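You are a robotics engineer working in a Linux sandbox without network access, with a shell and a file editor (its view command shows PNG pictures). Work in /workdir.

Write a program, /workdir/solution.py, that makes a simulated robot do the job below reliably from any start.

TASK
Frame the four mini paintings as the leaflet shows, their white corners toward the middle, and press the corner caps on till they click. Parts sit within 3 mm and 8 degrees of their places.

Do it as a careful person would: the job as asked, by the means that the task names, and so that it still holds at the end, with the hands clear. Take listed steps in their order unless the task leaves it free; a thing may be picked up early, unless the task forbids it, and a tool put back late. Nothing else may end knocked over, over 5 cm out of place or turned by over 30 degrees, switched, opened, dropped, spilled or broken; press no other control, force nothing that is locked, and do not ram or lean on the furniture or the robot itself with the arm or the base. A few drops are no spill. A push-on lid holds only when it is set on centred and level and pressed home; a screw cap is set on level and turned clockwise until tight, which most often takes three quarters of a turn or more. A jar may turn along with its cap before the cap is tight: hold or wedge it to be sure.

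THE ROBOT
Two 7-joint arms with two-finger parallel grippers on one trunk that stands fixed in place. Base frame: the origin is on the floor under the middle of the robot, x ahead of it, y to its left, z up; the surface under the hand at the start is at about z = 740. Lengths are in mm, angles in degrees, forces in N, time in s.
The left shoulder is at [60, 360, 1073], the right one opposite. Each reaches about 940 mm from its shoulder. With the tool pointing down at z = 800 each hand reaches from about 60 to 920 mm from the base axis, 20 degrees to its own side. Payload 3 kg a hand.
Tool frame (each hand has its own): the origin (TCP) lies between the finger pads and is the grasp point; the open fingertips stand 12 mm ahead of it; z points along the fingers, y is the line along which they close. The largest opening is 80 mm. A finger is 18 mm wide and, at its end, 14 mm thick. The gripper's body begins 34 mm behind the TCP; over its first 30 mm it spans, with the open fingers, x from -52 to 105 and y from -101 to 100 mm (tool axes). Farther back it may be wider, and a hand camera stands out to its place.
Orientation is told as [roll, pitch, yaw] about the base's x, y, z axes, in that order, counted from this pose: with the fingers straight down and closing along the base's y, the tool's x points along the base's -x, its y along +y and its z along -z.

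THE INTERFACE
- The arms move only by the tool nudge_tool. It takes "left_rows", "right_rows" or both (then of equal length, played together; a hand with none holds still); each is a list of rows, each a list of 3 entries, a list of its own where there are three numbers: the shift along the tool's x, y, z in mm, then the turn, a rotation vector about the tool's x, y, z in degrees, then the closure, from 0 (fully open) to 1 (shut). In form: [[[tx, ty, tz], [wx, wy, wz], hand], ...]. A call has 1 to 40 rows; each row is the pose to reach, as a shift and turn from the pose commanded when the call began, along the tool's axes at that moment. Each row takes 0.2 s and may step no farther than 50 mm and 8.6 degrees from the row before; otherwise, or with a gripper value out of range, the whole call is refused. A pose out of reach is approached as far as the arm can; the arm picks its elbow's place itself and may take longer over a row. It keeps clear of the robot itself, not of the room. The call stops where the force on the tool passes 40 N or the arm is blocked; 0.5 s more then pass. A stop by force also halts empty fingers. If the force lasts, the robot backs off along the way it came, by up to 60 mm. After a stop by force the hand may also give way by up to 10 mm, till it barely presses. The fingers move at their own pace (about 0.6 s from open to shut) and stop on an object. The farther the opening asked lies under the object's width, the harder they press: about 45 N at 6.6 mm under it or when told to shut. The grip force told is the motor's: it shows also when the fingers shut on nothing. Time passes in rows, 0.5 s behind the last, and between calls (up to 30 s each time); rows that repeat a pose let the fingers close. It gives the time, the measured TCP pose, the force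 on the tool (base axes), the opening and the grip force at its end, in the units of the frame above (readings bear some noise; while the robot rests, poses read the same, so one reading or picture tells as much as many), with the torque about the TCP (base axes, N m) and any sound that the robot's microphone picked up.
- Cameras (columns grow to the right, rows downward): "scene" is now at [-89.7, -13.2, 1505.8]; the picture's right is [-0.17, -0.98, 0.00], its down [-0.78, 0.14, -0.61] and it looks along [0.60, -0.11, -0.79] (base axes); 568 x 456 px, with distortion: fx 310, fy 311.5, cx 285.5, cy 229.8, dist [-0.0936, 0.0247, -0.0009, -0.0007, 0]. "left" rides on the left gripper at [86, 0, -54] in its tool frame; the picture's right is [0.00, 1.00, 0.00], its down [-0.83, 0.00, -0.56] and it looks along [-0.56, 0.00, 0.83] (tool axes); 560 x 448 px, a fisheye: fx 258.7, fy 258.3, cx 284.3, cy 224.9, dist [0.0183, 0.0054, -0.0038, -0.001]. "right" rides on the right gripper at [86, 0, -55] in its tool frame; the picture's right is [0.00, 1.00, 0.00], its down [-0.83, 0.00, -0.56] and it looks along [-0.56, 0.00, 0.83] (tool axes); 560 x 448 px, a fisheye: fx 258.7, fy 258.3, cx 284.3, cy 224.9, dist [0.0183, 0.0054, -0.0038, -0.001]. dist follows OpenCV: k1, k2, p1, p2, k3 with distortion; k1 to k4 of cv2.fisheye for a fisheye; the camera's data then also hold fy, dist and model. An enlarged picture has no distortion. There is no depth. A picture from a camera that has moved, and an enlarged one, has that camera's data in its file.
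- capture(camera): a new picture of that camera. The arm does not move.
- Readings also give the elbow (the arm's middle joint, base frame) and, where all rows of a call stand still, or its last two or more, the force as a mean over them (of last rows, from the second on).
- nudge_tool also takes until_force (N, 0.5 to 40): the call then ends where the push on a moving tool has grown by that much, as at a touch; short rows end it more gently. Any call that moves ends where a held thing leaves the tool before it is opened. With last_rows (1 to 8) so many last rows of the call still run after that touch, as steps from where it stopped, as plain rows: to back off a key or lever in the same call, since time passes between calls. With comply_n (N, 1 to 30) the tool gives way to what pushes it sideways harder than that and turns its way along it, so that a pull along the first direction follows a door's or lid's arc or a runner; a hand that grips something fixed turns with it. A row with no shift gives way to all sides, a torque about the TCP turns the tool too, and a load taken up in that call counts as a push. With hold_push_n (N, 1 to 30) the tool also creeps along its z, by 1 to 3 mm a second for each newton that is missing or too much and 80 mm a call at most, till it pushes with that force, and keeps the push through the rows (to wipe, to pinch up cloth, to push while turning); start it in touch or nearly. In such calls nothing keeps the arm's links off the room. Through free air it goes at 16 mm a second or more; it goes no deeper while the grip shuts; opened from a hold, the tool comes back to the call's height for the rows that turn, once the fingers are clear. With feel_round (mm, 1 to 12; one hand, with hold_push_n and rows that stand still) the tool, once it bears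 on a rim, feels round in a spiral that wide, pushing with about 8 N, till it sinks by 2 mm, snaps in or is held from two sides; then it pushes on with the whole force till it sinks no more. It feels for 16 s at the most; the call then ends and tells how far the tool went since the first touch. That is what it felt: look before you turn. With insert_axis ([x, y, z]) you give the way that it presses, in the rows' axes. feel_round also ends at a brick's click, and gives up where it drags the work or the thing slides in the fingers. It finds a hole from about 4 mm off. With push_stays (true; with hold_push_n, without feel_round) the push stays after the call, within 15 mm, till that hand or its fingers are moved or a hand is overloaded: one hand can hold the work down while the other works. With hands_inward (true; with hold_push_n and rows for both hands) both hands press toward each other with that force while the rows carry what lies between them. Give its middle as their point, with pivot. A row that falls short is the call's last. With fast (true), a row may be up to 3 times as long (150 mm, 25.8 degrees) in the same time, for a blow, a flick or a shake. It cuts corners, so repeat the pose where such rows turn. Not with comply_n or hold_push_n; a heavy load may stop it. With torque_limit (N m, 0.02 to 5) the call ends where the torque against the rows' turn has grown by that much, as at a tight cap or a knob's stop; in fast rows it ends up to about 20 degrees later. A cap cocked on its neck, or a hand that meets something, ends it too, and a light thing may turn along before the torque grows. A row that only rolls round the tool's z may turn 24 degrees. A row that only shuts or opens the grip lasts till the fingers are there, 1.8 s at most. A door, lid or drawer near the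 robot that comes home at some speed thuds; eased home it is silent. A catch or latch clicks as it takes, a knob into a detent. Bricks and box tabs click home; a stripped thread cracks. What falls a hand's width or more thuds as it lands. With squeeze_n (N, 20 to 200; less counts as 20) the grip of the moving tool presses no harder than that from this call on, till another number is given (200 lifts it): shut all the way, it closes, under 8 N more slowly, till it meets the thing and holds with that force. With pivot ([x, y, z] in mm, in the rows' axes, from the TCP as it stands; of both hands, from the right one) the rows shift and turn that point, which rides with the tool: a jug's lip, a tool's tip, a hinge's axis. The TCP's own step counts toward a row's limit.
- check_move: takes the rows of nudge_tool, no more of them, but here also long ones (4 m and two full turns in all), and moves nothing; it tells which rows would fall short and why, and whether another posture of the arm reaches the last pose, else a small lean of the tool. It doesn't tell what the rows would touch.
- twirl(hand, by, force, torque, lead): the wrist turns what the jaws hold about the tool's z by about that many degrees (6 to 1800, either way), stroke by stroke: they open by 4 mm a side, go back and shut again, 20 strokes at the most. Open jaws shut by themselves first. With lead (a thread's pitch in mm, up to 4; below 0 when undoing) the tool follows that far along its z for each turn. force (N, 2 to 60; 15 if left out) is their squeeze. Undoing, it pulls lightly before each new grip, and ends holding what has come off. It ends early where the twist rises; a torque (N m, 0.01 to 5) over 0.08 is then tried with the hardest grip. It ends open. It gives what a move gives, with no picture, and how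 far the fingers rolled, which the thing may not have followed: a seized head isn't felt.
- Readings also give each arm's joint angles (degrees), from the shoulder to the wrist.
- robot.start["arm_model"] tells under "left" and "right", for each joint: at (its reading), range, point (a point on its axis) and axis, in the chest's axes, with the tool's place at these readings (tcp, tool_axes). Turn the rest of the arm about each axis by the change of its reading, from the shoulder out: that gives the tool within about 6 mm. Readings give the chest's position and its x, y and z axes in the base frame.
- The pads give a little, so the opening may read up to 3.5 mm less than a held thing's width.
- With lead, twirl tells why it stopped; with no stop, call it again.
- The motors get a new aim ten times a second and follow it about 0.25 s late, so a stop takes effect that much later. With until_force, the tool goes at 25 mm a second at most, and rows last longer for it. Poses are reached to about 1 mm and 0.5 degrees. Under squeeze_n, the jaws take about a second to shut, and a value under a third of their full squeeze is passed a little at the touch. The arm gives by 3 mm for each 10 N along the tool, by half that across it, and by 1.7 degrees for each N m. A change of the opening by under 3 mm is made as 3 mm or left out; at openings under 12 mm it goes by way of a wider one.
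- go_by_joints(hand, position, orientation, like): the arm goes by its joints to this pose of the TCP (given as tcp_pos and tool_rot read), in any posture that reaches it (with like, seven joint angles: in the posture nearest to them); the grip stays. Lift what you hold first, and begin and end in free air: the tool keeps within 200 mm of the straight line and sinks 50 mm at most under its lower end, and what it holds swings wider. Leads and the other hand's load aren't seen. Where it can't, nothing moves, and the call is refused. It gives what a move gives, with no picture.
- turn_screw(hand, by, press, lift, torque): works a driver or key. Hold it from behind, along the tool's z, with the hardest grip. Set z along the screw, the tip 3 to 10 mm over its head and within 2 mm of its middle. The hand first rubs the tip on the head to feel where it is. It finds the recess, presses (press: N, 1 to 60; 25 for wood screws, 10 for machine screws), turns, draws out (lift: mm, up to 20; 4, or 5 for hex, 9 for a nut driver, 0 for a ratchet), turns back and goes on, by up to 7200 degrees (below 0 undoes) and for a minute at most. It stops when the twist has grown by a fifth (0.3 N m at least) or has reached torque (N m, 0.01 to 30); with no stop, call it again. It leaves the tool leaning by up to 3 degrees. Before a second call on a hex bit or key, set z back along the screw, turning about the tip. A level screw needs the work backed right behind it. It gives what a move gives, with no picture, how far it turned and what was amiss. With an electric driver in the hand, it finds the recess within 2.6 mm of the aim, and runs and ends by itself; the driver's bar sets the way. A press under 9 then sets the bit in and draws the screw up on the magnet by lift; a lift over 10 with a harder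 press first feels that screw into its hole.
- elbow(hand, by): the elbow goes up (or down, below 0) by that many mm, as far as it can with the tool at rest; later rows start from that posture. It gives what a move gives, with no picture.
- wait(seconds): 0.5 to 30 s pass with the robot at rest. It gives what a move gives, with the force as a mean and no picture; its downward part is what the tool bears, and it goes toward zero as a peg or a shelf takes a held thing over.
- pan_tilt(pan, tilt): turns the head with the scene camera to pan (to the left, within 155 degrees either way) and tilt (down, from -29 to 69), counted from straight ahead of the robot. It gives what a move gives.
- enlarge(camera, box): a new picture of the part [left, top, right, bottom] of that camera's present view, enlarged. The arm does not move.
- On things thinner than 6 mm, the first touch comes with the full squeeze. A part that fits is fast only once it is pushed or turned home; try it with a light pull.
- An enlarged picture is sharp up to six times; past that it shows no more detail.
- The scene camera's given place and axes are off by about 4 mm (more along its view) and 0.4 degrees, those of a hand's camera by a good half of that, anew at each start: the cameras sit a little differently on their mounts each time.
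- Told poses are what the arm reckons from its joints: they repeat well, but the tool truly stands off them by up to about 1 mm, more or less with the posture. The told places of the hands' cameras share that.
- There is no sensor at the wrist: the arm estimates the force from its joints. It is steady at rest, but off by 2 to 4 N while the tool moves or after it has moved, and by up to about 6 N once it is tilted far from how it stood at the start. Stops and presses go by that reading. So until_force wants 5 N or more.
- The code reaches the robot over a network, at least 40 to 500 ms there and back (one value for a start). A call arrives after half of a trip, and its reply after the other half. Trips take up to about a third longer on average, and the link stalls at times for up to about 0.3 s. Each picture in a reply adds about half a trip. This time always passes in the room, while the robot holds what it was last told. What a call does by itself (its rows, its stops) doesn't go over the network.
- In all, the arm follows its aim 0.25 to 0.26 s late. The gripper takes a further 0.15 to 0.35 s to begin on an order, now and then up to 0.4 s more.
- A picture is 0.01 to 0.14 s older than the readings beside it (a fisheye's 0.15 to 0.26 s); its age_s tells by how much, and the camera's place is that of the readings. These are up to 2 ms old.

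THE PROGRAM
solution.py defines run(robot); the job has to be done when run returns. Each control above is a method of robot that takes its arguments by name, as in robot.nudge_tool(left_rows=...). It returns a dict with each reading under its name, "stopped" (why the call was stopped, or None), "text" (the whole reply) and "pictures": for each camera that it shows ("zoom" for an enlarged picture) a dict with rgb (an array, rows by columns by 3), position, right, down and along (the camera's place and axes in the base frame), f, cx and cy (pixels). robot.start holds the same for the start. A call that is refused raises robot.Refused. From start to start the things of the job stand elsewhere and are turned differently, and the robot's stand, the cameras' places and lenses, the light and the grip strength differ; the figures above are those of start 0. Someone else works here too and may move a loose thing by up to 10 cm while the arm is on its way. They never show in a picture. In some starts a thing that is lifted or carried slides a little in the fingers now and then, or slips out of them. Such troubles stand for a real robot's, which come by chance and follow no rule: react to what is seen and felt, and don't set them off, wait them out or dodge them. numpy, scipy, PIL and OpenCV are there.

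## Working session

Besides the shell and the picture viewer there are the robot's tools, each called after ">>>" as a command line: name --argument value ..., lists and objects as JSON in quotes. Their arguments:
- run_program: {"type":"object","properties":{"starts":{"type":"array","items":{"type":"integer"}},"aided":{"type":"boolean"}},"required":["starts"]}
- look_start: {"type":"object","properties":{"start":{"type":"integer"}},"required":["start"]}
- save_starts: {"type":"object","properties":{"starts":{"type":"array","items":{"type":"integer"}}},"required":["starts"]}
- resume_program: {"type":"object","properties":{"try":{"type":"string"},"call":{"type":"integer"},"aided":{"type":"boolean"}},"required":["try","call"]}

Start 0 reads:
clock: 0.0
left_tcp_pos: [537.6, 196.9, 1096.4]
left_tool_rot: [0.0, 0.0, 0.0]
left_contact_force: [0.0, 0.0, 0.0]
left_ft_torque: [0.0, 0.0, 0.0]
left_finger_gap: 80.1
left_finger_force: 0.1
left_joint angles: [12.0, -8.4, 6.6, 124.4, 1.1, 64.0, 18.0]
left_elbow: [91.9, 343.9, 1398.2]
right_tcp_pos: [475.2, -240.6, 1074.7]
right_tool_rot: [0.0, 0.0, 0.1]
right_contact_force: [0.0, 0.0, 0.0]
right_ft_torque: [0.0, 0.0, 0.0]
right_finger_gap: 80.1
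right_finger_force: 0.1
right_joint angles: [8.5, -20.2, 7.0, 139.4, 2.8, 60.7, 13.6]
right_elbow: [27.2, -355.2, 1397.9]
chest position: [-0.0, -0.0, 1072.9]
chest axes: [[1.0, 0.0004, 0.0], [-0.0004, 1.0, 0.0], [0.0, 0.0, 1.0]]
head pan, tilt: [-10.0, 52.5]
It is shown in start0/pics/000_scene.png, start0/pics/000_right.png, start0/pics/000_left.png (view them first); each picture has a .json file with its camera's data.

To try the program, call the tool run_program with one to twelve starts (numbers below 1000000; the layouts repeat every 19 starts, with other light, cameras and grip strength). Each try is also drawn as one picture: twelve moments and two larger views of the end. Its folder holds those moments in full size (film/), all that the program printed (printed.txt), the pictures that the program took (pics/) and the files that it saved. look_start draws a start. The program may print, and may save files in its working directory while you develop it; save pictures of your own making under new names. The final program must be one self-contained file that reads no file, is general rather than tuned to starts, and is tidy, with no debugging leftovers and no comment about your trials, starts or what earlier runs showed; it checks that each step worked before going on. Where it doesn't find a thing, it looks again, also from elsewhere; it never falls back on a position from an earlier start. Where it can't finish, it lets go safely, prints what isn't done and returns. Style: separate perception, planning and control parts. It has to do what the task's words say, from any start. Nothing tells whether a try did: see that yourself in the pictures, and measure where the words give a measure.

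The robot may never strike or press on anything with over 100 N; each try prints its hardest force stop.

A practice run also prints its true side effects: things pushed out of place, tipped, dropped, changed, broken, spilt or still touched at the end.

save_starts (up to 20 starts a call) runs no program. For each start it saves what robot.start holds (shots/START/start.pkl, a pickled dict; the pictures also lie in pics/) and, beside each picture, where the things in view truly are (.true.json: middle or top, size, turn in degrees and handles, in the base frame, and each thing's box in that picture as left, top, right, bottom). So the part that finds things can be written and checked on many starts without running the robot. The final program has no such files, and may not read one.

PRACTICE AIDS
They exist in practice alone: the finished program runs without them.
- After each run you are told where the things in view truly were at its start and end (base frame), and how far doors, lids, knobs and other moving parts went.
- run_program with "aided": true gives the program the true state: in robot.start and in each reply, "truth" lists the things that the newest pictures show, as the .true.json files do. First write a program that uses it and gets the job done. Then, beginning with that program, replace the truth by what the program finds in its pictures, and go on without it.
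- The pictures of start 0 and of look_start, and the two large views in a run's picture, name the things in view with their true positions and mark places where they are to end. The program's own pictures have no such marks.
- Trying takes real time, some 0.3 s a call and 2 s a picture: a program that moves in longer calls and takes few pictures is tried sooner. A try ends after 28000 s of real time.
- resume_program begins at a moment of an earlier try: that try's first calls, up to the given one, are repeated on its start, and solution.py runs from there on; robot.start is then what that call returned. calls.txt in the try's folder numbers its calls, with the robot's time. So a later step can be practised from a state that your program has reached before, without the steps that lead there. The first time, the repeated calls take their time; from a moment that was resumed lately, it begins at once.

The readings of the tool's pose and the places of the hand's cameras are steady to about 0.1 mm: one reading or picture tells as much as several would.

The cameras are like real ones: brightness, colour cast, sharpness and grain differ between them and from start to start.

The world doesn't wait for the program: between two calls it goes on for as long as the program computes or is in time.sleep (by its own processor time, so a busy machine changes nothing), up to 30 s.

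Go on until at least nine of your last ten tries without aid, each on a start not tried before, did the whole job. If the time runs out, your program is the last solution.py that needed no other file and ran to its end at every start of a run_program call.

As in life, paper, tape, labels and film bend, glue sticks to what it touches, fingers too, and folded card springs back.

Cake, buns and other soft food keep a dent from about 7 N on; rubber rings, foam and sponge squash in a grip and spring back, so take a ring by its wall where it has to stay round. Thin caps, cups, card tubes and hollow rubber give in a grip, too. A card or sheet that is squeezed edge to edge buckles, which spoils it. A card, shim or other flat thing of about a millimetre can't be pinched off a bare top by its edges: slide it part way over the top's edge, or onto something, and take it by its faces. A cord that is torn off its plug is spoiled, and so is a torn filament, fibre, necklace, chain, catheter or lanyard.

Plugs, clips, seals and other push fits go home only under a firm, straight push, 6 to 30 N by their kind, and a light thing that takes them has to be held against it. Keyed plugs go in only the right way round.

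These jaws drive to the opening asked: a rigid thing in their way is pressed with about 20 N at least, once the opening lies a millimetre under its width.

```bash
cd /workdir; ls -laR . | head -50; cat start0/pics/*.json; nproc; free -g; python3 -c "import cv2, scipy, numpy; print(cv2.__version__, scipy.__version__, numpy.__version__)"
```

```text
.:
total 16
drwxr-xr-x  4 agent agent 4096 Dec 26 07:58 .
drwxr-xr-x 22 root  root  4096 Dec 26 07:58 ..
drwxr-xr-x  2 agent agent 4096 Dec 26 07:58 pics
drwxr-xr-x  3 agent agent 4096 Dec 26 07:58 start0

./pics:
total 8
drwxr-xr-x 2 agent agent 4096 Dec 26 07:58 .
drwxr-xr-x 4 agent agent 4096 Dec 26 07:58 ..

./start0:
total 12
drwxr-xr-x 3 agent agent 4096 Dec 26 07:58 .
drwxr-xr-x 4 agent agent 4096 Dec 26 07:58 ..
drwxr-xr-x 2 agent agent 4096 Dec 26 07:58 pics

./start0/pics:
total 1056
drwxr-xr-x 2 agent agent   4096 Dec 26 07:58 .
drwxr-xr-x 3 agent agent   4096 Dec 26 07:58 ..
-rw-r--r-- 1 agent agent    268 Jan  1  1970 000_left.json
-rw-r--r-- 1 agent agent 328327 Jan  1  1970 000_left.png
-rw-r--r-- 1 agent agent    270 Jan  1  1970 000_right.json
-rw-r--r-- 1 agent agent 321012 Jan  1  1970 000_right.png
-rw-r--r-- 1 agent agent    277 Jan  1  1970 000_scene.json
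-rw-r--r-- 1 agent agent 403089 Jan  1  1970 000_scene.png
{"position": [450.6, 196.8, 1152.1], "right": [-0.0012, 1.0, -0.0005], "down": [0.827, 0.0013, 0.5621], "along": [0.5621, 0.0003, -0.827], "f": 258.7, "cx": 284.3, "cy": 224.9, "fy": 258.3, "dist": [0.0183, 0.0054, -0.0038, -0.001], "model": "fisheye", "age_s": 0.225}{"position": [389.0, -241.0, 1129.0], "right": [-0.0028, 1.0, 0.0001], "down": [0.8277, 0.0022, 0.5612], "along": [0.5612, 0.0017, -0.8277], "f": 258.7, "cx": 284.3, "cy": 224.9, "fy": 258.3, "dist": [0.0183, 0.0054, -0.0038, -0.001], "model": "fisheye", "age_s": 0.248}{"position": [-89.7, -13.2, 1505.8], "right": [-0.1738, -0.9848, 0.0], "down": [-0.7814, 0.1379, -0.6086], "along": [0.5994, -0.1058, -0.7934], "f": 310.0, "cx": 285.5, "cy": 229.8, "fy": 311.5, "dist": [-0.0936, 0.0247, -0.0009, -0.0007, 0], "model": "radial", "age_s": 0.022}2
               total        used        free      shared  buff/cache   available
Mem:               3           0           3           0           0           3
Swap:              0           0           0
4.12.0 1.16.1 2.3.5
```

View /workdir/start0/pics/000_scene.png

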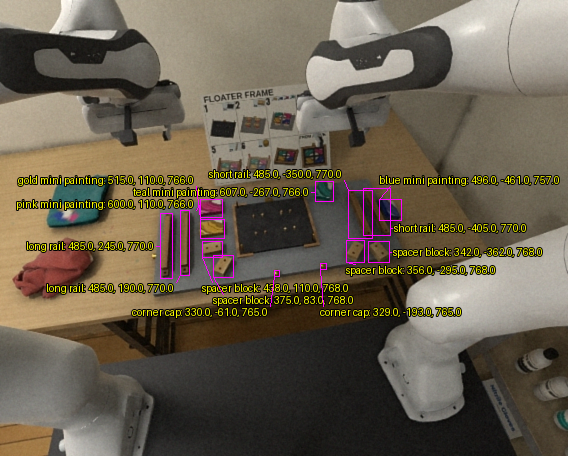

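View /workdir/start0/pics/000_left.png

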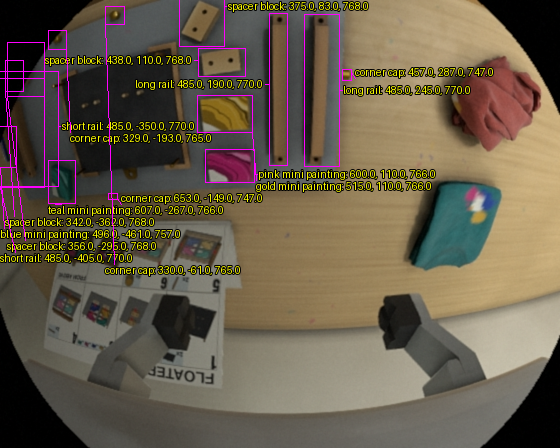

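View /workdir/start0/pics/000_right.png

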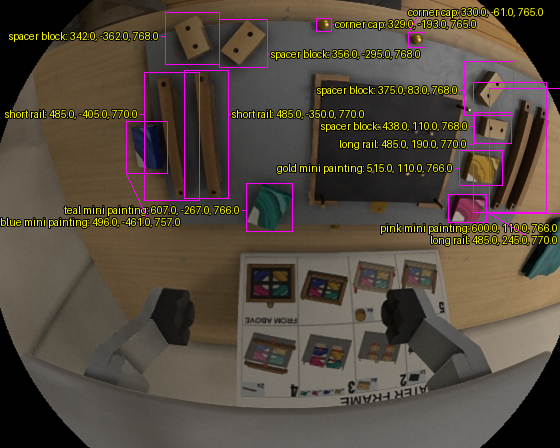

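>>> save_starts --starts '[0,1,2,3,4,5,6,7,8,9,10,11,12,13,14,15,16,17,18]'

```text
shots/0: start.pkl, pics/000_scene.true.json, pics/000_right.true.json, pics/000_left.true.json
shots/1: start.pkl, pics/000_scene.true.json, pics/000_right.true.json, pics/000_left.true.json
shots/2: start.pkl, pics/000_scene.true.json, pics/000_right.true.json, pics/000_left.true.json
shots/3: start.pkl, pics/000_scene.true.json, pics/000_right.true.json, pics/000_left.true.json
shots/4: start.pkl, pics/000_scene.true.json, pics/000_right.true.json, pics/000_left.true.json
shots/5: start.pkl, pics/000_scene.true.json, pics/000_right.true.json, pics/000_left.true.json
shots/6: start.pkl, pics/000_scene.true.json, pics/000_right.true.json, pics/000_left.true.json
shots/7: start.pkl, pics/000_scene.true.json, pics/000_right.true.json, pics/000_left.true.json
shots/8: start.pkl, pics/000_scene.true.json, pics/000_right.true.json, pics/000_left.true.json
shots/9: start.pkl, pics/000_scene.true.json, pics/000_right.true.json, pics/000_left.true.json
shots/10: start.pkl, pics/000_scene.true.json, pics/000_right.true.json, pics/000_left.true.json
shots/11: start.pkl, pics/000_scene.true.json, pics/000_right.true.json, pics/000_left.true.json
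shots/12: start.pkl, pics/000_scene.true.json, pics/000_right.true.json, pics/000_left.true.json
shots/13: start.pkl, pics/000_scene.true.json, pics/000_right.true.json, pics/000_left.true.json
shots/14: start.pkl, pics/000_scene.true.json, pics/000_right.true.json, pics/000_left.true.json
shots/15: start.pkl, pics/000_scene.true.json, pics/000_right.true.json, pics/000_left.true.json
shots/16: start.pkl, pics/000_scene.true.json, pics/000_right.true.json, pics/000_left.true.json
shots/17: start.pkl, pics/000_scene.true.json, pics/000_right.true.json, pics/000_left.true.json
shots/18: start.pkl, pics/000_scene.true.json, pics/000_right.true.json, pics/000_left.true.json
```

```bash
cd /workdir; ls shots/0 shots/0/pics; cat shots/0/pics/000_scene.true.json; echo; python3 -c "
import pickle
d=pickle.load(open('shots/0/start.pkl','rb'))
for k,v in d.items():
    if k=='pictures':
        for c,p in v.items(): print(c,{a:(b if a!='rgb' else b.shape) for a,b in p.items()})
    else: print(k,repr(v))
"
```

```text
shots/0:
pics
start.pkl

shots/0/pics:
000_left.json
000_left.png
000_left.true.json
000_right.json
000_right.png
000_right.true.json
000_scene.json
000_scene.png
000_scene.true.json
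{"time_s": 0.0, "things": [{"name": "spacer block", "centre": [438.0, 110.0, 768.0], "size": [52.0, 32.0, 20.0], "yaw": -87.0, "tilt": 0, "foot_top_z": [758.0, 778.0], "box": [202, 241, 222, 257]}, {"name": "teal mini painting", "centre": [607.0, -267.0, 766.0], "size": [70.0, 50.0, 16.0], "yaw": -24.0, "tilt": 0, "foot_top_z": [758.0, 774.0], "box": [315, 181, 333, 201]}, {"name": "spacer block", "centre": [342.0, -362.0, 768.0], "size": [52.0, 32.0, 20.0], "yaw": -161.0, "tilt": 0, "foot_top_z": [758.0, 778.0], "box": [368, 241, 389, 262]}, {"name": "pink mini painting", "centre": [600.0, 110.0, 766.0], "size": [70.0, 50.0, 16.0], "yaw": 90.0, "tilt": 0, "foot_top_z": [758.0, 774.0], "box": [200, 199, 222, 217]}, {"name": "spacer block", "centre": [375.0, 83.0, 768.0], "size": [52.0, 32.0, 20.0], "yaw": 149.0, "tilt": 0, "foot_top_z": [758.0, 778.0], "box": [213, 255, 233, 277]}, {"name": "blue mini painting", "centre": [496.0, -461.0, 757.0], "size": [70.0, 50.0, 16.0], "yaw": 179.0, "tilt": 24, "foot_top_z": [740.0, 775.0], "box": [379, 199, 401, 220]}, {"name": "spacer block", "centre": [356.0, -295.0, 768.0], "size": [52.0, 32.0, 20.0], "yaw": -42.0, "tilt": 0, "foot_top_z": [758.0, 778.0], "box": [346, 240, 364, 262]}, {"name": "gold mini painting", "centre": [515.0, 110.0, 766.0], "size": [70.0, 50.0, 16.0], "yaw": -90.0, "tilt": 0, "foot_top_z": [758.0, 774.0], "box": [200, 219, 224, 238]}, {"name": "long rail", "centre": [485.0, 190.0, 770.0], "size": [226.0, 18.0, 24.0], "yaw": 0.0, "tilt": 0, "foot_top_z": [758.0, 782.0], "box": [180, 210, 189, 275]}, {"name": "short rail", "centre": [485.0, -350.0, 770.0], "size": [186.0, 18.0, 24.0], "yaw": 0.0, "tilt": 0, "foot_top_z": [758.0, 782.0], "box": [348, 190, 372, 238]}, {"name": "long rail", "centre": [485.0, 245.0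, 770.0], "size": [226.0, 18.0, 24.0], "yaw": 0.0, "tilt": 0, "foot_top_z": [758.0, 782.0], "box": [160, 213, 172, 278]}, {"name": "short rail", "centre": [485.0, -405.0, 770.0], "size": [186.0, 18.0, 24.0], "yaw": 0.0, "tilt": 0, "foot_top_z": [758.0, 782.0], "box": [363, 188, 390, 235]}, {"name": "corner cap", "centre": [457.0, 287.0, 747.0], "size": [15.0, 15.0, 14.0], "yaw": -4.0, "tilt": 88, "foot_top_z": [737.0, 758.0]}, {"name": "corner cap", "centre": [653.0, -149.0, 747.0], "size": [15.0, 15.0, 14.0], "yaw": -91.0, "tilt": 88, "foot_top_z": [738.0, 757.0]}, {"name": "corner cap", "centre": [329.0, -193.0, 765.0], "size": [15.0, 15.0, 14.0], "yaw": 81.0, "tilt": 0, "foot_top_z": [758.0, 771.0], "box": [320, 263, 326, 269]}, {"name": "corner cap", "centre": [330.0, -61.0, 765.0], "size": [15.0, 15.0, 14.0], "yaw": -80.0, "tilt": 0, "foot_top_z": [758.0, 771.0], "box": [274, 270, 279, 276]}]}
stopped None
text 'clock: 0.0\nleft_tcp_pos: [537.6, 196.9, 1096.4]\nleft_tool_rot: [0.0, 0.0, 0.0]\nleft_contact_force: [0.0, 0.0, 0.0]\nleft_ft_torque: [0.0, 0.0, 0.0]\nleft_finger_gap: 80.1\nleft_finger_force: 0.1\nleft_joint angles: [12.0, -8.4, 6.6, 124.4, 1.1, 64.0, 18.0]\nleft_elbow: [91.9, 343.9, 1398.2]\nright_tcp_pos: [475.2, -240.6, 1074.7]\nright_tool_rot: [0.0, 0.0, 0.1]\nright_contact_force: [0.0, 0.0, 0.0]\nright_ft_torque: [0.0, 0.0, 0.0]\nright_finger_gap: 80.1\nright_finger_force: 0.1\nright_joint angles: [8.5, -20.2, 7.0, 139.4, 2.8, 60.7, 13.6]\nright_elbow: [27.2, -355.2, 1397.9]\nchest position: [-0.0, -0.0, 1072.9]\nchest axes: [[1.0, 0.0004, 0.0], [-0.0004, 1.0, 0.0], [0.0, 0.0, 1.0]]\nhead pan, tilt: [-10.0, 52.5]'
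clock 0.0
left_tcp_pos [537.6, 196.9, 1096.4]
left_tool_rot [0.0, 0.0, 0.0]
left_contact_force [0.0, 0.0, 0.0]
left_ft_torque [0.0, 0.0, 0.0]
left_finger_gap 80.1
left_finger_force 0.1
left_joint angles [12.0, -8.4, 6.6, 124.4, 1.1, 64.0, 18.0]
left_elbow [91.9, 343.9, 1398.2]
right_tcp_pos [475.2, -240.6, 1074.7]
right_tool_rot [0.0, 0.0, 0.1]
right_contact_force [0.0, 0.0, 0.0]
right_ft_torque [0.0, 0.0, 0.0]
right_finger_gap 80.1
right_finger_force 0.1
right_joint angles [8.5, -20.2, 7.0, 139.4, 2.8, 60.7, 13.6]
right_elbow [27.2, -355.2, 1397.9]
chest position [-0.0, -0.0, 1072.9]
chest axes [[1.0, 0.0004, 0.0], [-0.0004, 1.0, 0.0], [0.0, 0.0, 1.0]]
head pan, tilt [-10.0, 52.5]
scene {'position': array([ -89.7,  -13.2, 1505.8]), 'right': array([-0.1738, -0.9848,  0.    ]), 'down': array([-0.7814,  0.1379, -0.6086]), 'along': array([ 0.5994, -0.1058, -0.7934]), 'f': 310.0, 'cx': 285.5, 'cy': 229.8, 'fy': 311.5, 'dist': array([-0.0936,  0.0247, -0.0009, -0.0007,  0.    ]), 'model': 'radial', 'age_s': 0.022, 'rgb': (456, 568, 3)}
right {'position': array([ 389., -241., 1129.]), 'right': array([-2.8e-03,  1.0e+00,  1.0e-04]), 'down': array([0.8277, 0.0022, 0.5612]), 'along': array([ 0.5612,  0.0017, -0.8277]), 'f': 258.7, 'cx': 284.3, 'cy': 224.9, 'fy': 258.3, 'dist': array([ 0.0183,  0.0054, -0.0038, -0.001 ]), 'model': 'fisheye', 'age_s': 0.248, 'rgb': (448, 560, 3)}
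left {'position': array([ 450.6,  196.8, 1152.1]), 'right': array([-1.2e-03,  1.0e+00, -5.0e-04]), 'down': array([0.827 , 0.0013, 0.5621]), 'along': array([ 5.621e-01,  3.000e-04, -8.270e-01]), 'f': 258.7, 'cx': 284.3, 'cy': 224.9, 'fy': 258.3, 'dist': array([ 0.0183,  0.0054, -0.0038, -0.001 ]), 'model': 'fisheye', 'age_s': 0.225, 'rgb': (448, 560, 3)}
arm_model {'left': {'at': [11.97, -8.45, 6.63, 124.4, 1.07, 64.0, 18.03], 'range': [[-164.0, 164.0], [-99.0, 99.0], [-164.0, 164.0], [6.0, 174.0], [-164.0, 164.0], [-33.0, 179.0], [-209.0, 119.0]], 'point': [[60.0, 360.0, 0.0], [60.0, 360.0, 0.0], [14.6, 369.6, 312.6], [91.9, 343.5, 324.6], [453.9, 223.9, 230.4], [453.9, 223.9, 230.4], [537.6, 196.6, 123.4]], 'axis': [[0.0, 0.0, -1.0], [0.2073, 0.9783, 0.0], [0.1437, -0.0305, -0.9891], [0.3177, 0.9481, 0.017], [-0.8545, 0.2785, 0.4385], [0.3099, 0.9508, 0.0002], [0.0, -0.0002, 1.0]], 'slides': [False, False, False, False, False, False, False], 'tcp': [537.6, 196.7, 23.4], 'tool_axes': [[-1.0, 0.0004, 0.0], [0.0004, 1.0, 0.0002], [0.0, 0.0002, -1.0]]}, 'right': {'at': [8.5, -20.22, 7.03, 139.42, 2.83, 60.73, 13.63], 'range': [[-164.0, 164.0], [-99.0, 99.0], [-164.0, 164.0], [6.0, 174.0], [-164.0, 164.0], [-33.0, 179.0], [-209.0, 119.0]], 'point': [[60.0, -360.0, 0.0], [60.0, -360.0, 0.0], [-48.0, -376.1, 296.5], [26.5, -354.8, 324.8], [390.0, -261.8, 208.7], [390.0, -261.8, 208.7], [475.4, -240.9, 101.7]], 'axis': [[0.0, 0.0, 1.0], [-0.1478, 0.989, 0.0], [-0.3419, -0.0511, 0.9384], [-0.2603, 0.9646, -0.0423], [0.8471, 0.2071, -0.4895], [-0.2371, 0.9715, 0.0008], [-0.0009, 0.0006, -1.0]], 'slides': [False, False, False, False, False, False, False], 'tcp': [475.3, -240.8, 1.7], 'tool_axes': [[-1.0, -0.0015, 0.0009], [-0.0015, 1.0, 0.0006], [-0.0009, 0.0006, -1.0]]}}
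```

```bash
cd /workdir; python3 -c "
import json,pickle
for s in range(19):
    th={}
    for c in ['scene','left','right']:
        d=json.load(open(f'shots/{s}/pics/000_{c}.true.json'))
        for t in d['things']:
            th[(t['name'],tuple(t['centre']))]=t
    d=pickle.load(open(f'shots/{s}/start.pkl','rb'))
    print('START',s,d['left_tcp_pos'],d['left_tool_rot'],d['right_tcp_pos'],d['right_tool_rot'],d['head pan, tilt'],d['chest position'])
    for k in sorted(th):
        t=th[k]
        print('   ',t['name'],t['centre'],t['size'],t['yaw'],t['tilt'],t['foot_top_z'], {a:b for a,b in t.items() if a not in ('name','centre','size','yaw','tilt','foot_top_z','box')})
" > all_truth.txt; head -120 all_truth.txt
```

```text
START 0 [537.6, 196.9, 1096.4] [0.0, 0.0, 0.0] [475.2, -240.6, 1074.7] [0.0, 0.0, 0.1] [-10.0, 52.5] [-0.0, -0.0, 1072.9]
    blue mini painting [496.0, -461.0, 757.0] [70.0, 50.0, 16.0] 179.0 24 [740.0, 775.0] {}
    corner cap [329.0, -193.0, 765.0] [15.0, 15.0, 14.0] 81.0 0 [758.0, 771.0] {}
    corner cap [330.0, -61.0, 765.0] [15.0, 15.0, 14.0] -80.0 0 [758.0, 771.0] {}
    corner cap [457.0, 287.0, 747.0] [15.0, 15.0, 14.0] -4.0 88 [737.0, 758.0] {}
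    corner cap [653.0, -149.0, 747.0] [15.0, 15.0, 14.0] -91.0 88 [738.0, 757.0] {}
    gold mini painting [515.0, 110.0, 766.0] [70.0, 50.0, 16.0] -90.0 0 [758.0, 774.0] {}
    long rail [485.0, 190.0, 770.0] [226.0, 18.0, 24.0] 0.0 0 [758.0, 782.0] {}
    long rail [485.0, 245.0, 770.0] [226.0, 18.0, 24.0] 0.0 0 [758.0, 782.0] {}
    pink mini painting [600.0, 110.0, 766.0] [70.0, 50.0, 16.0] 90.0 0 [758.0, 774.0] {}
    short rail [485.0, -405.0, 770.0] [186.0, 18.0, 24.0] 0.0 0 [758.0, 782.0] {}
    short rail [485.0, -350.0, 770.0] [186.0, 18.0, 24.0] 0.0 0 [758.0, 782.0] {}
    spacer block [342.0, -362.0, 768.0] [52.0, 32.0, 20.0] -161.0 0 [758.0, 778.0] {}
    spacer block [356.0, -295.0, 768.0] [52.0, 32.0, 20.0] -42.0 0 [758.0, 778.0] {}
    spacer block [375.0, 83.0, 768.0] [52.0, 32.0, 20.0] 149.0 0 [758.0, 778.0] {}
    spacer block [438.0, 110.0, 768.0] [52.0, 32.0, 20.0] -87.0 0 [758.0, 778.0] {}
    teal mini painting [607.0, -267.0, 766.0] [70.0, 50.0, 16.0] -24.0 0 [758.0, 774.0] {}
START 1 [422.7, 369.0, 1004.4] [0.0, 0.0, 0.0] [480.1, -69.5, 996.9] [0.0, 0.0, 0.0] [12.6, 54.8] [-0.1, -0.1, 1073.0]
    blue mini painting [600.0, -120.0, 766.0] [70.0, 50.0, 16.0] -90.0 0 [758.0, 774.0] {}
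    corner cap [326.0, -33.0, 765.0] [15.0, 15.0, 14.0] -64.0 0 [758.0, 771.0] {}
    corner cap [327.0, -220.0, 765.0] [15.0, 15.0, 14.0] -108.0 0 [758.0, 771.0] {}
    corner cap [335.0, 335.0, 765.0] [15.0, 15.0, 14.0] 90.0 0 [758.0, 771.0] {}
    corner cap [374.0, -59.0, 765.0] [15.0, 15.0, 14.0] -125.0 0 [758.0, 771.0] {}
    gold mini painting [515.0, 260.0, 766.0] [70.0, 50.0, 16.0] -90.0 0 [758.0, 774.0] {}
    long rail [393.0, 440.0, 768.0] [226.0, 18.0, 24.0] -33.0 14 [740.0, 796.0] {}
    long rail [485.0, 340.0, 770.0] [226.0, 18.0, 24.0] 0.0 0 [758.0, 782.0] {}
    pink mini painting [600.0, 260.0, 766.0] [70.0, 50.0, 16.0] 90.0 0 [758.0, 774.0] {}
    short rail [485.0, -200.0, 770.0] [186.0, 18.0, 24.0] 0.0 0 [758.0, 782.0] {}
    short rail [509.0, -321.0, 749.0] [186.0, 18.0, 24.0] -11.0 90 [740.0, 758.0] {}
    spacer block [333.0, 269.0, 768.0] [52.0, 32.0, 20.0] -92.0 0 [758.0, 778.0] {}
    spacer block [370.0, -120.0, 768.0] [52.0, 32.0, 20.0] -85.0 0 [758.0, 778.0] {}
    spacer block [438.0, -120.0, 768.0] [52.0, 32.0, 20.0] -94.0 0 [758.0, 778.0] {}
    spacer block [562.0, 420.0, 768.0] [52.0, 32.0, 20.0] 76.0 0 [758.0, 778.0] {}
    teal mini painting [515.0, -120.0, 766.0] [70.0, 50.0, 16.0] 90.0 0 [758.0, 774.0] {}
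START 2 [520.0, 155.5, 1096.6] [0.0, 0.0, 0.1] [547.3, -319.7, 1057.2] [0.0, 0.0, 0.1] [-5.7, 61.6] [-0.0, 0.0, 1073.1]
    blue mini painting [550.0, -170.0, 766.0] [70.0, 50.0, 16.0] -90.0 0 [758.0, 774.0] {}
    corner cap [254.0, -28.0, 747.0] [15.0, 15.0, 14.0] -9.0 180 [740.0, 753.0] {}
    corner cap [318.0, -149.0, 765.0] [15.0, 15.0, 14.0] 26.0 0 [758.0, 771.0] {}
    corner cap [336.0, -48.0, 765.0] [15.0, 15.0, 14.0] 178.0 0 [758.0, 771.0] {}
    corner cap [412.0, 248.0, 765.0] [15.0, 15.0, 14.0] -57.0 0 [758.0, 771.0] {}
    gold mini painting [472.0, 202.0, 766.0] [70.0, 50.0, 16.0] 77.0 0 [758.0, 774.0] {}
    long rail [435.0, 290.0, 770.0] [226.0, 18.0, 24.0] 0.0 0 [758.0, 782.0] {}
    long rail [564.0, 346.0, 770.0] [226.0, 18.0, 24.0] 175.0 0 [758.0, 782.0] {}
    pink mini painting [550.0, 210.0, 766.0] [70.0, 50.0, 16.0] 90.0 0 [758.0, 774.0] {}
    short rail [400.0, -243.0, 770.0] [186.0, 18.0, 24.0] -8.0 0 [758.0, 782.0] {}
    short rail [481.0, -355.0, 765.0] [186.0, 18.0, 24.0] 157.0 21 [737.0, 793.0] {}
    spacer block [264.0, 162.0, 763.0] [52.0, 32.0, 20.0] 115.0 33 [740.0, 786.0] {}
    spacer block [309.0, 46.0, 768.0] [52.0, 32.0, 20.0] 37.0 0 [758.0, 778.0] {}
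    spacer block [324.0, -324.0, 768.0] [52.0, 32.0, 20.0] 91.0 0 [758.0, 778.0] {}
    spacer block [576.0, -247.0, 768.0] [52.0, 32.0, 20.0] 39.0 0 [758.0, 778.0] {}
    teal mini painting [419.0, -156.0, 766.0] [70.0, 50.0, 16.0] 143.0 0 [758.0, 774.0] {}
START 3 [479.7, 73.0, 1038.0] [0.0, 0.0, 0.1] [505.0, -442.2, 1093.0] [-0.1, -0.1, 0.1] [-8.8, 54.1] [0.1, 0.0, 1073.1]
    blue mini painting [600.0, -270.0, 766.0] [70.0, 50.0, 16.0] -90.0 0 [758.0, 774.0] {}
    corner cap [305.0, -316.0, 747.0] [15.0, 15.0, 14.0] 65.0 180 [740.0, 753.0] {}
    corner cap [426.0, -216.0, 765.0] [15.0, 15.0, 14.0] -170.0 0 [758.0, 771.0] {}
    corner cap [641.0, -159.0, 765.0] [15.0, 15.0, 14.0] 149.0 0 [758.0, 771.0] {}
    corner cap [688.0, -8.0, 747.0] [15.0, 15.0, 14.0] -78.0 88 [737.0, 758.0] {}
    gold mini painting [485.0, 107.0, 766.0] [70.0, 50.0, 16.0] 93.0 0 [758.0, 774.0] {}
    long rail [406.0, 301.0, 752.0] [226.0, 18.0, 24.0] 174.0 0 [740.0, 764.0] {}
    long rail [485.0, 190.0, 770.0] [226.0, 18.0, 24.0] 0.0 0 [758.0, 782.0] {}
    pink mini painting [612.0, 107.0, 766.0] [70.0, 50.0, 16.0] -143.0 0 [758.0, 774.0] {}
    short rail [390.0, -421.0, 770.0] [186.0, 18.0, 24.0] 13.0 0 [758.0, 782.0] {}
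    short rail [588.0, -348.0, 770.0] [186.0, 18.0, 24.0] 174.0 0 [758.0, 782.0] {}
    spacer block [317.0, 129.0, 764.0] [52.0, 32.0, 20.0] -60.0 35 [740.0, 789.0] {}
    spacer block [342.0, 48.0, 768.0] [52.0, 32.0, 20.0] -153.0 0 [758.0, 778.0] {}
    spacer block [385.0, -344.0, 768.0] [52.0, 32.0, 20.0] -170.0 0 [758.0, 778.0] {}
    spacer block [588.0, -430.0, 768.0] [52.0, 32.0, 20.0] -173.0 0 [758.0, 778.0] {}
    teal mini painting [498.0, -257.0, 766.0] [70.0, 50.0, 16.0] 150.0 0 [758.0, 774.0] {}
START 4 [620.2, 242.1, 1046.3] [0.0, 0.0, 0.0] [472.1, -274.4, 1005.6] [0.0, 0.0, 0.0] [-12.0, 65.1] [-0.1, 0.2, 1073.1]
    blue mini painting [550.0, -220.0, 766.0] [70.0, 50.0, 16.0] -90.0 0 [758.0, 774.0] {}
    corner cap [295.0, 102.0, 765.0] [15.0, 15.0, 14.0] 147.0 0 [758.0, 771.0] {}
    corner cap [306.0, 28.0, 765.0] [15.0, 15.0, 14.0] -143.0 0 [758.0, 771.0] {}
    corner cap [312.0, -140.0, 765.0] [15.0, 15.0, 14.0] -109.0 0 [758.0, 771.0] {}
    corner cap [614.0, -138.0, 747.0] [15.0, 15.0, 14.0] 153.0 180 [740.0, 753.0] {}
    gold mini painting [460.0, 139.0, 766.0] [70.0, 50.0, 16.0] 93.0 0 [758.0, 774.0] {}
    long rail [435.0, 240.0, 770.0] [226.0, 18.0, 24.0] 0.0 0 [758.0, 782.0] {}
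    long rail [494.0, 282.0, 770.0] [226.0, 18.0, 24.0] 4.0 0 [758.0, 782.0] {}
    pink mini painting [550.0, 160.0, 766.0] [70.0, 50.0, 16.0] 90.0 0 [758.0, 774.0] {}
    short rail [374.0, -366.0, 770.0] [186.0, 18.0, 24.0] 168.0 0 [758.0, 782.0] {}
    short rail [435.0, -300.0, 770.0] [186.0, 18.0, 24.0] 0.0 0 [758.0, 782.0] {}
    spacer block [287.0, 157.0, 768.0] [52.0, 32.0, 20.0] -7.0 0 [758.0, 778.0] {}
    spacer block [290.0, -213.0, 768.0] [52.0, 32.0, 20.0] 52.0 0 [758.0, 778.0] {}
    spacer block [366.0, -247.0, 768.0] [52.0, 32.0, 20.0] -112.0 0 [758.0, 778.0] {}
    spacer block [382.0, 178.0, 768.0] [52.0, 32.0, 20.0] -51.0 0 [758.0, 778.0] {}
    teal mini painting [459.0, -237.0, 766.0] [70.0, 50.0, 16.0] -87.0 0 [758.0, 774.0] {}
START 5 [521.5, 289.9, 1025.7] [0.0, 0.1, 0.1] [585.7, -166.4, 1054.9] [0.0, 0.1, 0.0] [3.6, 49.5] [-0.0, 0.0, 1073.1]
    blue mini painting [719.0, -123.0, 766.0] [70.0, 50.0, 16.0] 4.0 0 [758.0, 774.0] {}
    corner cap [416.0, -62.0, 747.0] [15.0, 15.0, 14.0] -23.0 0 [740.0, 753.0] {}
    corner cap [441.0, -97.0, 765.0] [15.0, 15.0, 14.0] 52.0 0 [758.0, 771.0] {}
    corner cap [475.0, 145.0, 765.0] [15.0, 15.0, 14.0] 100.0 0 [758.0, 771.0] {}
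    corner cap [741.0, 158.0, 765.0] [15.0, 15.0, 14.0] 75.0 0 [758.0, 771.0] {}
    gold mini painting [615.0, 260.0, 766.0] [70.0, 50.0, 16.0] -90.0 0 [758.0, 774.0] {}
    long rail [583.0, 444.0, 766.0] [226.0, 18.0, 24.0] 21.0 17 [740.0, 793.0] {}
    long rail [585.0, 340.0, 770.0] [226.0, 18.0, 24.0] 0.0 0 [758.0, 782.0] {}
    pink mini painting [711.0, 266.0, 766.0] [70.0, 50.0, 16.0] -105.0 0 [758.0, 774.0] {}
    short rail [585.0, -200.0, 770.0] [186.0, 18.0, 24.0] 0.0 0 [758.0, 782.0] {}
    short rail [683.0, -322.0, 749.0] [186.0, 18.0, 24.0] -176.0 90 [740.0, 758.0] {}
    spacer block [427.0, 291.0, 768.0] [52.0, 32.0, 20.0] 32.0 0 [758.0, 778.0] {}
    spacer block [449.0, -184.0, 768.0] [52.0, 32.0, 20.0] 172.0 0 [758.0, 778.0] {}
    spacer block [550.0, 249.0, 768.0] [52.0, 32.0, 20.0] 5.0 0 [758.0, 778.0] {}
    spacer block [717.0, -221.0, 768.0] [52.0, 32.0, 20.0] -119.0 0 [758.0, 778.0] {}
    teal mini painting [526.0, -307.0, 761.0] [70.0, 50.0, 16.0] 54.0 18 [740.0, 782.0] {}
START 6 [489.7, 211.7, 1037.7] [0.0, 0.1, 0.0] [535.7, -160.8, 1032.4] [0.0, 0.0, 0.1] [-9.1, 46.5] [-0.2, 0.0, 1073.0]
    blue mini painting [808.0, -277.0, 766.0] [70.0, 50.0, 16.0] 104.0 0 [758.0, 774.0] {}
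    corner cap [514.0, 64.0, 747.0] [15.0, 15.0, 14.0] 148.0 0 [740.0, 753.0] {}
    corner cap [518.0, -55.0, 747.0] [15.0, 15.0, 14.0] -89.0 90 [739.0, 756.0] {}
    corner cap [539.0, 239.0, 765.0] [15.0, 15.0, 14.0] 176.0 0 [758.0, 771.0] {}
    corner cap [563.0, 86.0, 765.0] [15.0, 15.0, 14.0] 155.0 0 [758.0, 771.0] {}
    gold mini painting [715.0, 160.0, 766.0] [70.0, 50.0, 16.0] -90.0 0 [758.0, 774.0] {}
    long rail [685.0, 240.0, 770.0] [226.0, 18.0, 24.0] 0.0 0 [758.0, 782.0] {}
    long rail [685.0, 295.0, 770.0] [226.0, 18.0, 24.0] 0.0 0 [758.0, 782.0] {}
    pink mini painting [800.0, 160.0, 766.0] [70.0, 50.0, 16.0] 90.0 0 [758.0, 774.0] {}
    short rail [602.0, -287.0, 770.0] [186.0, 18.0, 24.0] -4.0 0 [758.0, 782.0] {}
    short rail [614.0, -407.0, 766.0] [186.0, 18.0, 24.0] -44.0 14 [737.0, 795.0] {}
    spacer block [545.0, -112.0, 768.0] [52.0, 32.0, 20.0] -49.0 0 [758.0, 778.0] {}
    spacer block [549.0, -200.0, 768.0] [52.0, 32.0, 20.0] -90.0 0 [758.0, 778.0] {}
    spacer block [631.0, 141.0, 768.0] [52.0, 32.0, 20.0] 154.0 0 [758.0, 778.0] {}
    spacer block [753.0, -373.0, 768.0] [52.0, 32.0, 20.0] -85.0 0 [758.0, 778.0] {}
    teal mini painting [715.0, -220.0, 766.0] [70.0, 50.0, 16.0] 90.0 0 [758.0, 774.0] {}
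START 7 [650.6, 244.3, 994.4] [0.0, 0.0, 0.0] [506.1, -192.4, 1046.3] [0.0, 0.0, 0.0] [-4.1, 53.1] [0.1, -0.2, 1073.1]
```

```bash
cd /workdir; mkdir -p v; python3 -c "
import cv2,numpy as np
ims=[cv2.imread(f'shots/{s}/pics/000_scene.png') for s in range(19)]
ims.append(np.zeros_like(ims[0]))
for k in range(2):
    sub=ims[k*10:k*10+10]+[np.zeros_like(ims[0])]*2
    rows=[np.hstack(sub[i*3:i*3+3]) for i in range(4)]
    cv2.imwrite(f'v/scenes{k}.png',np.vstack(rows))
"
```

```text
(no output)
```

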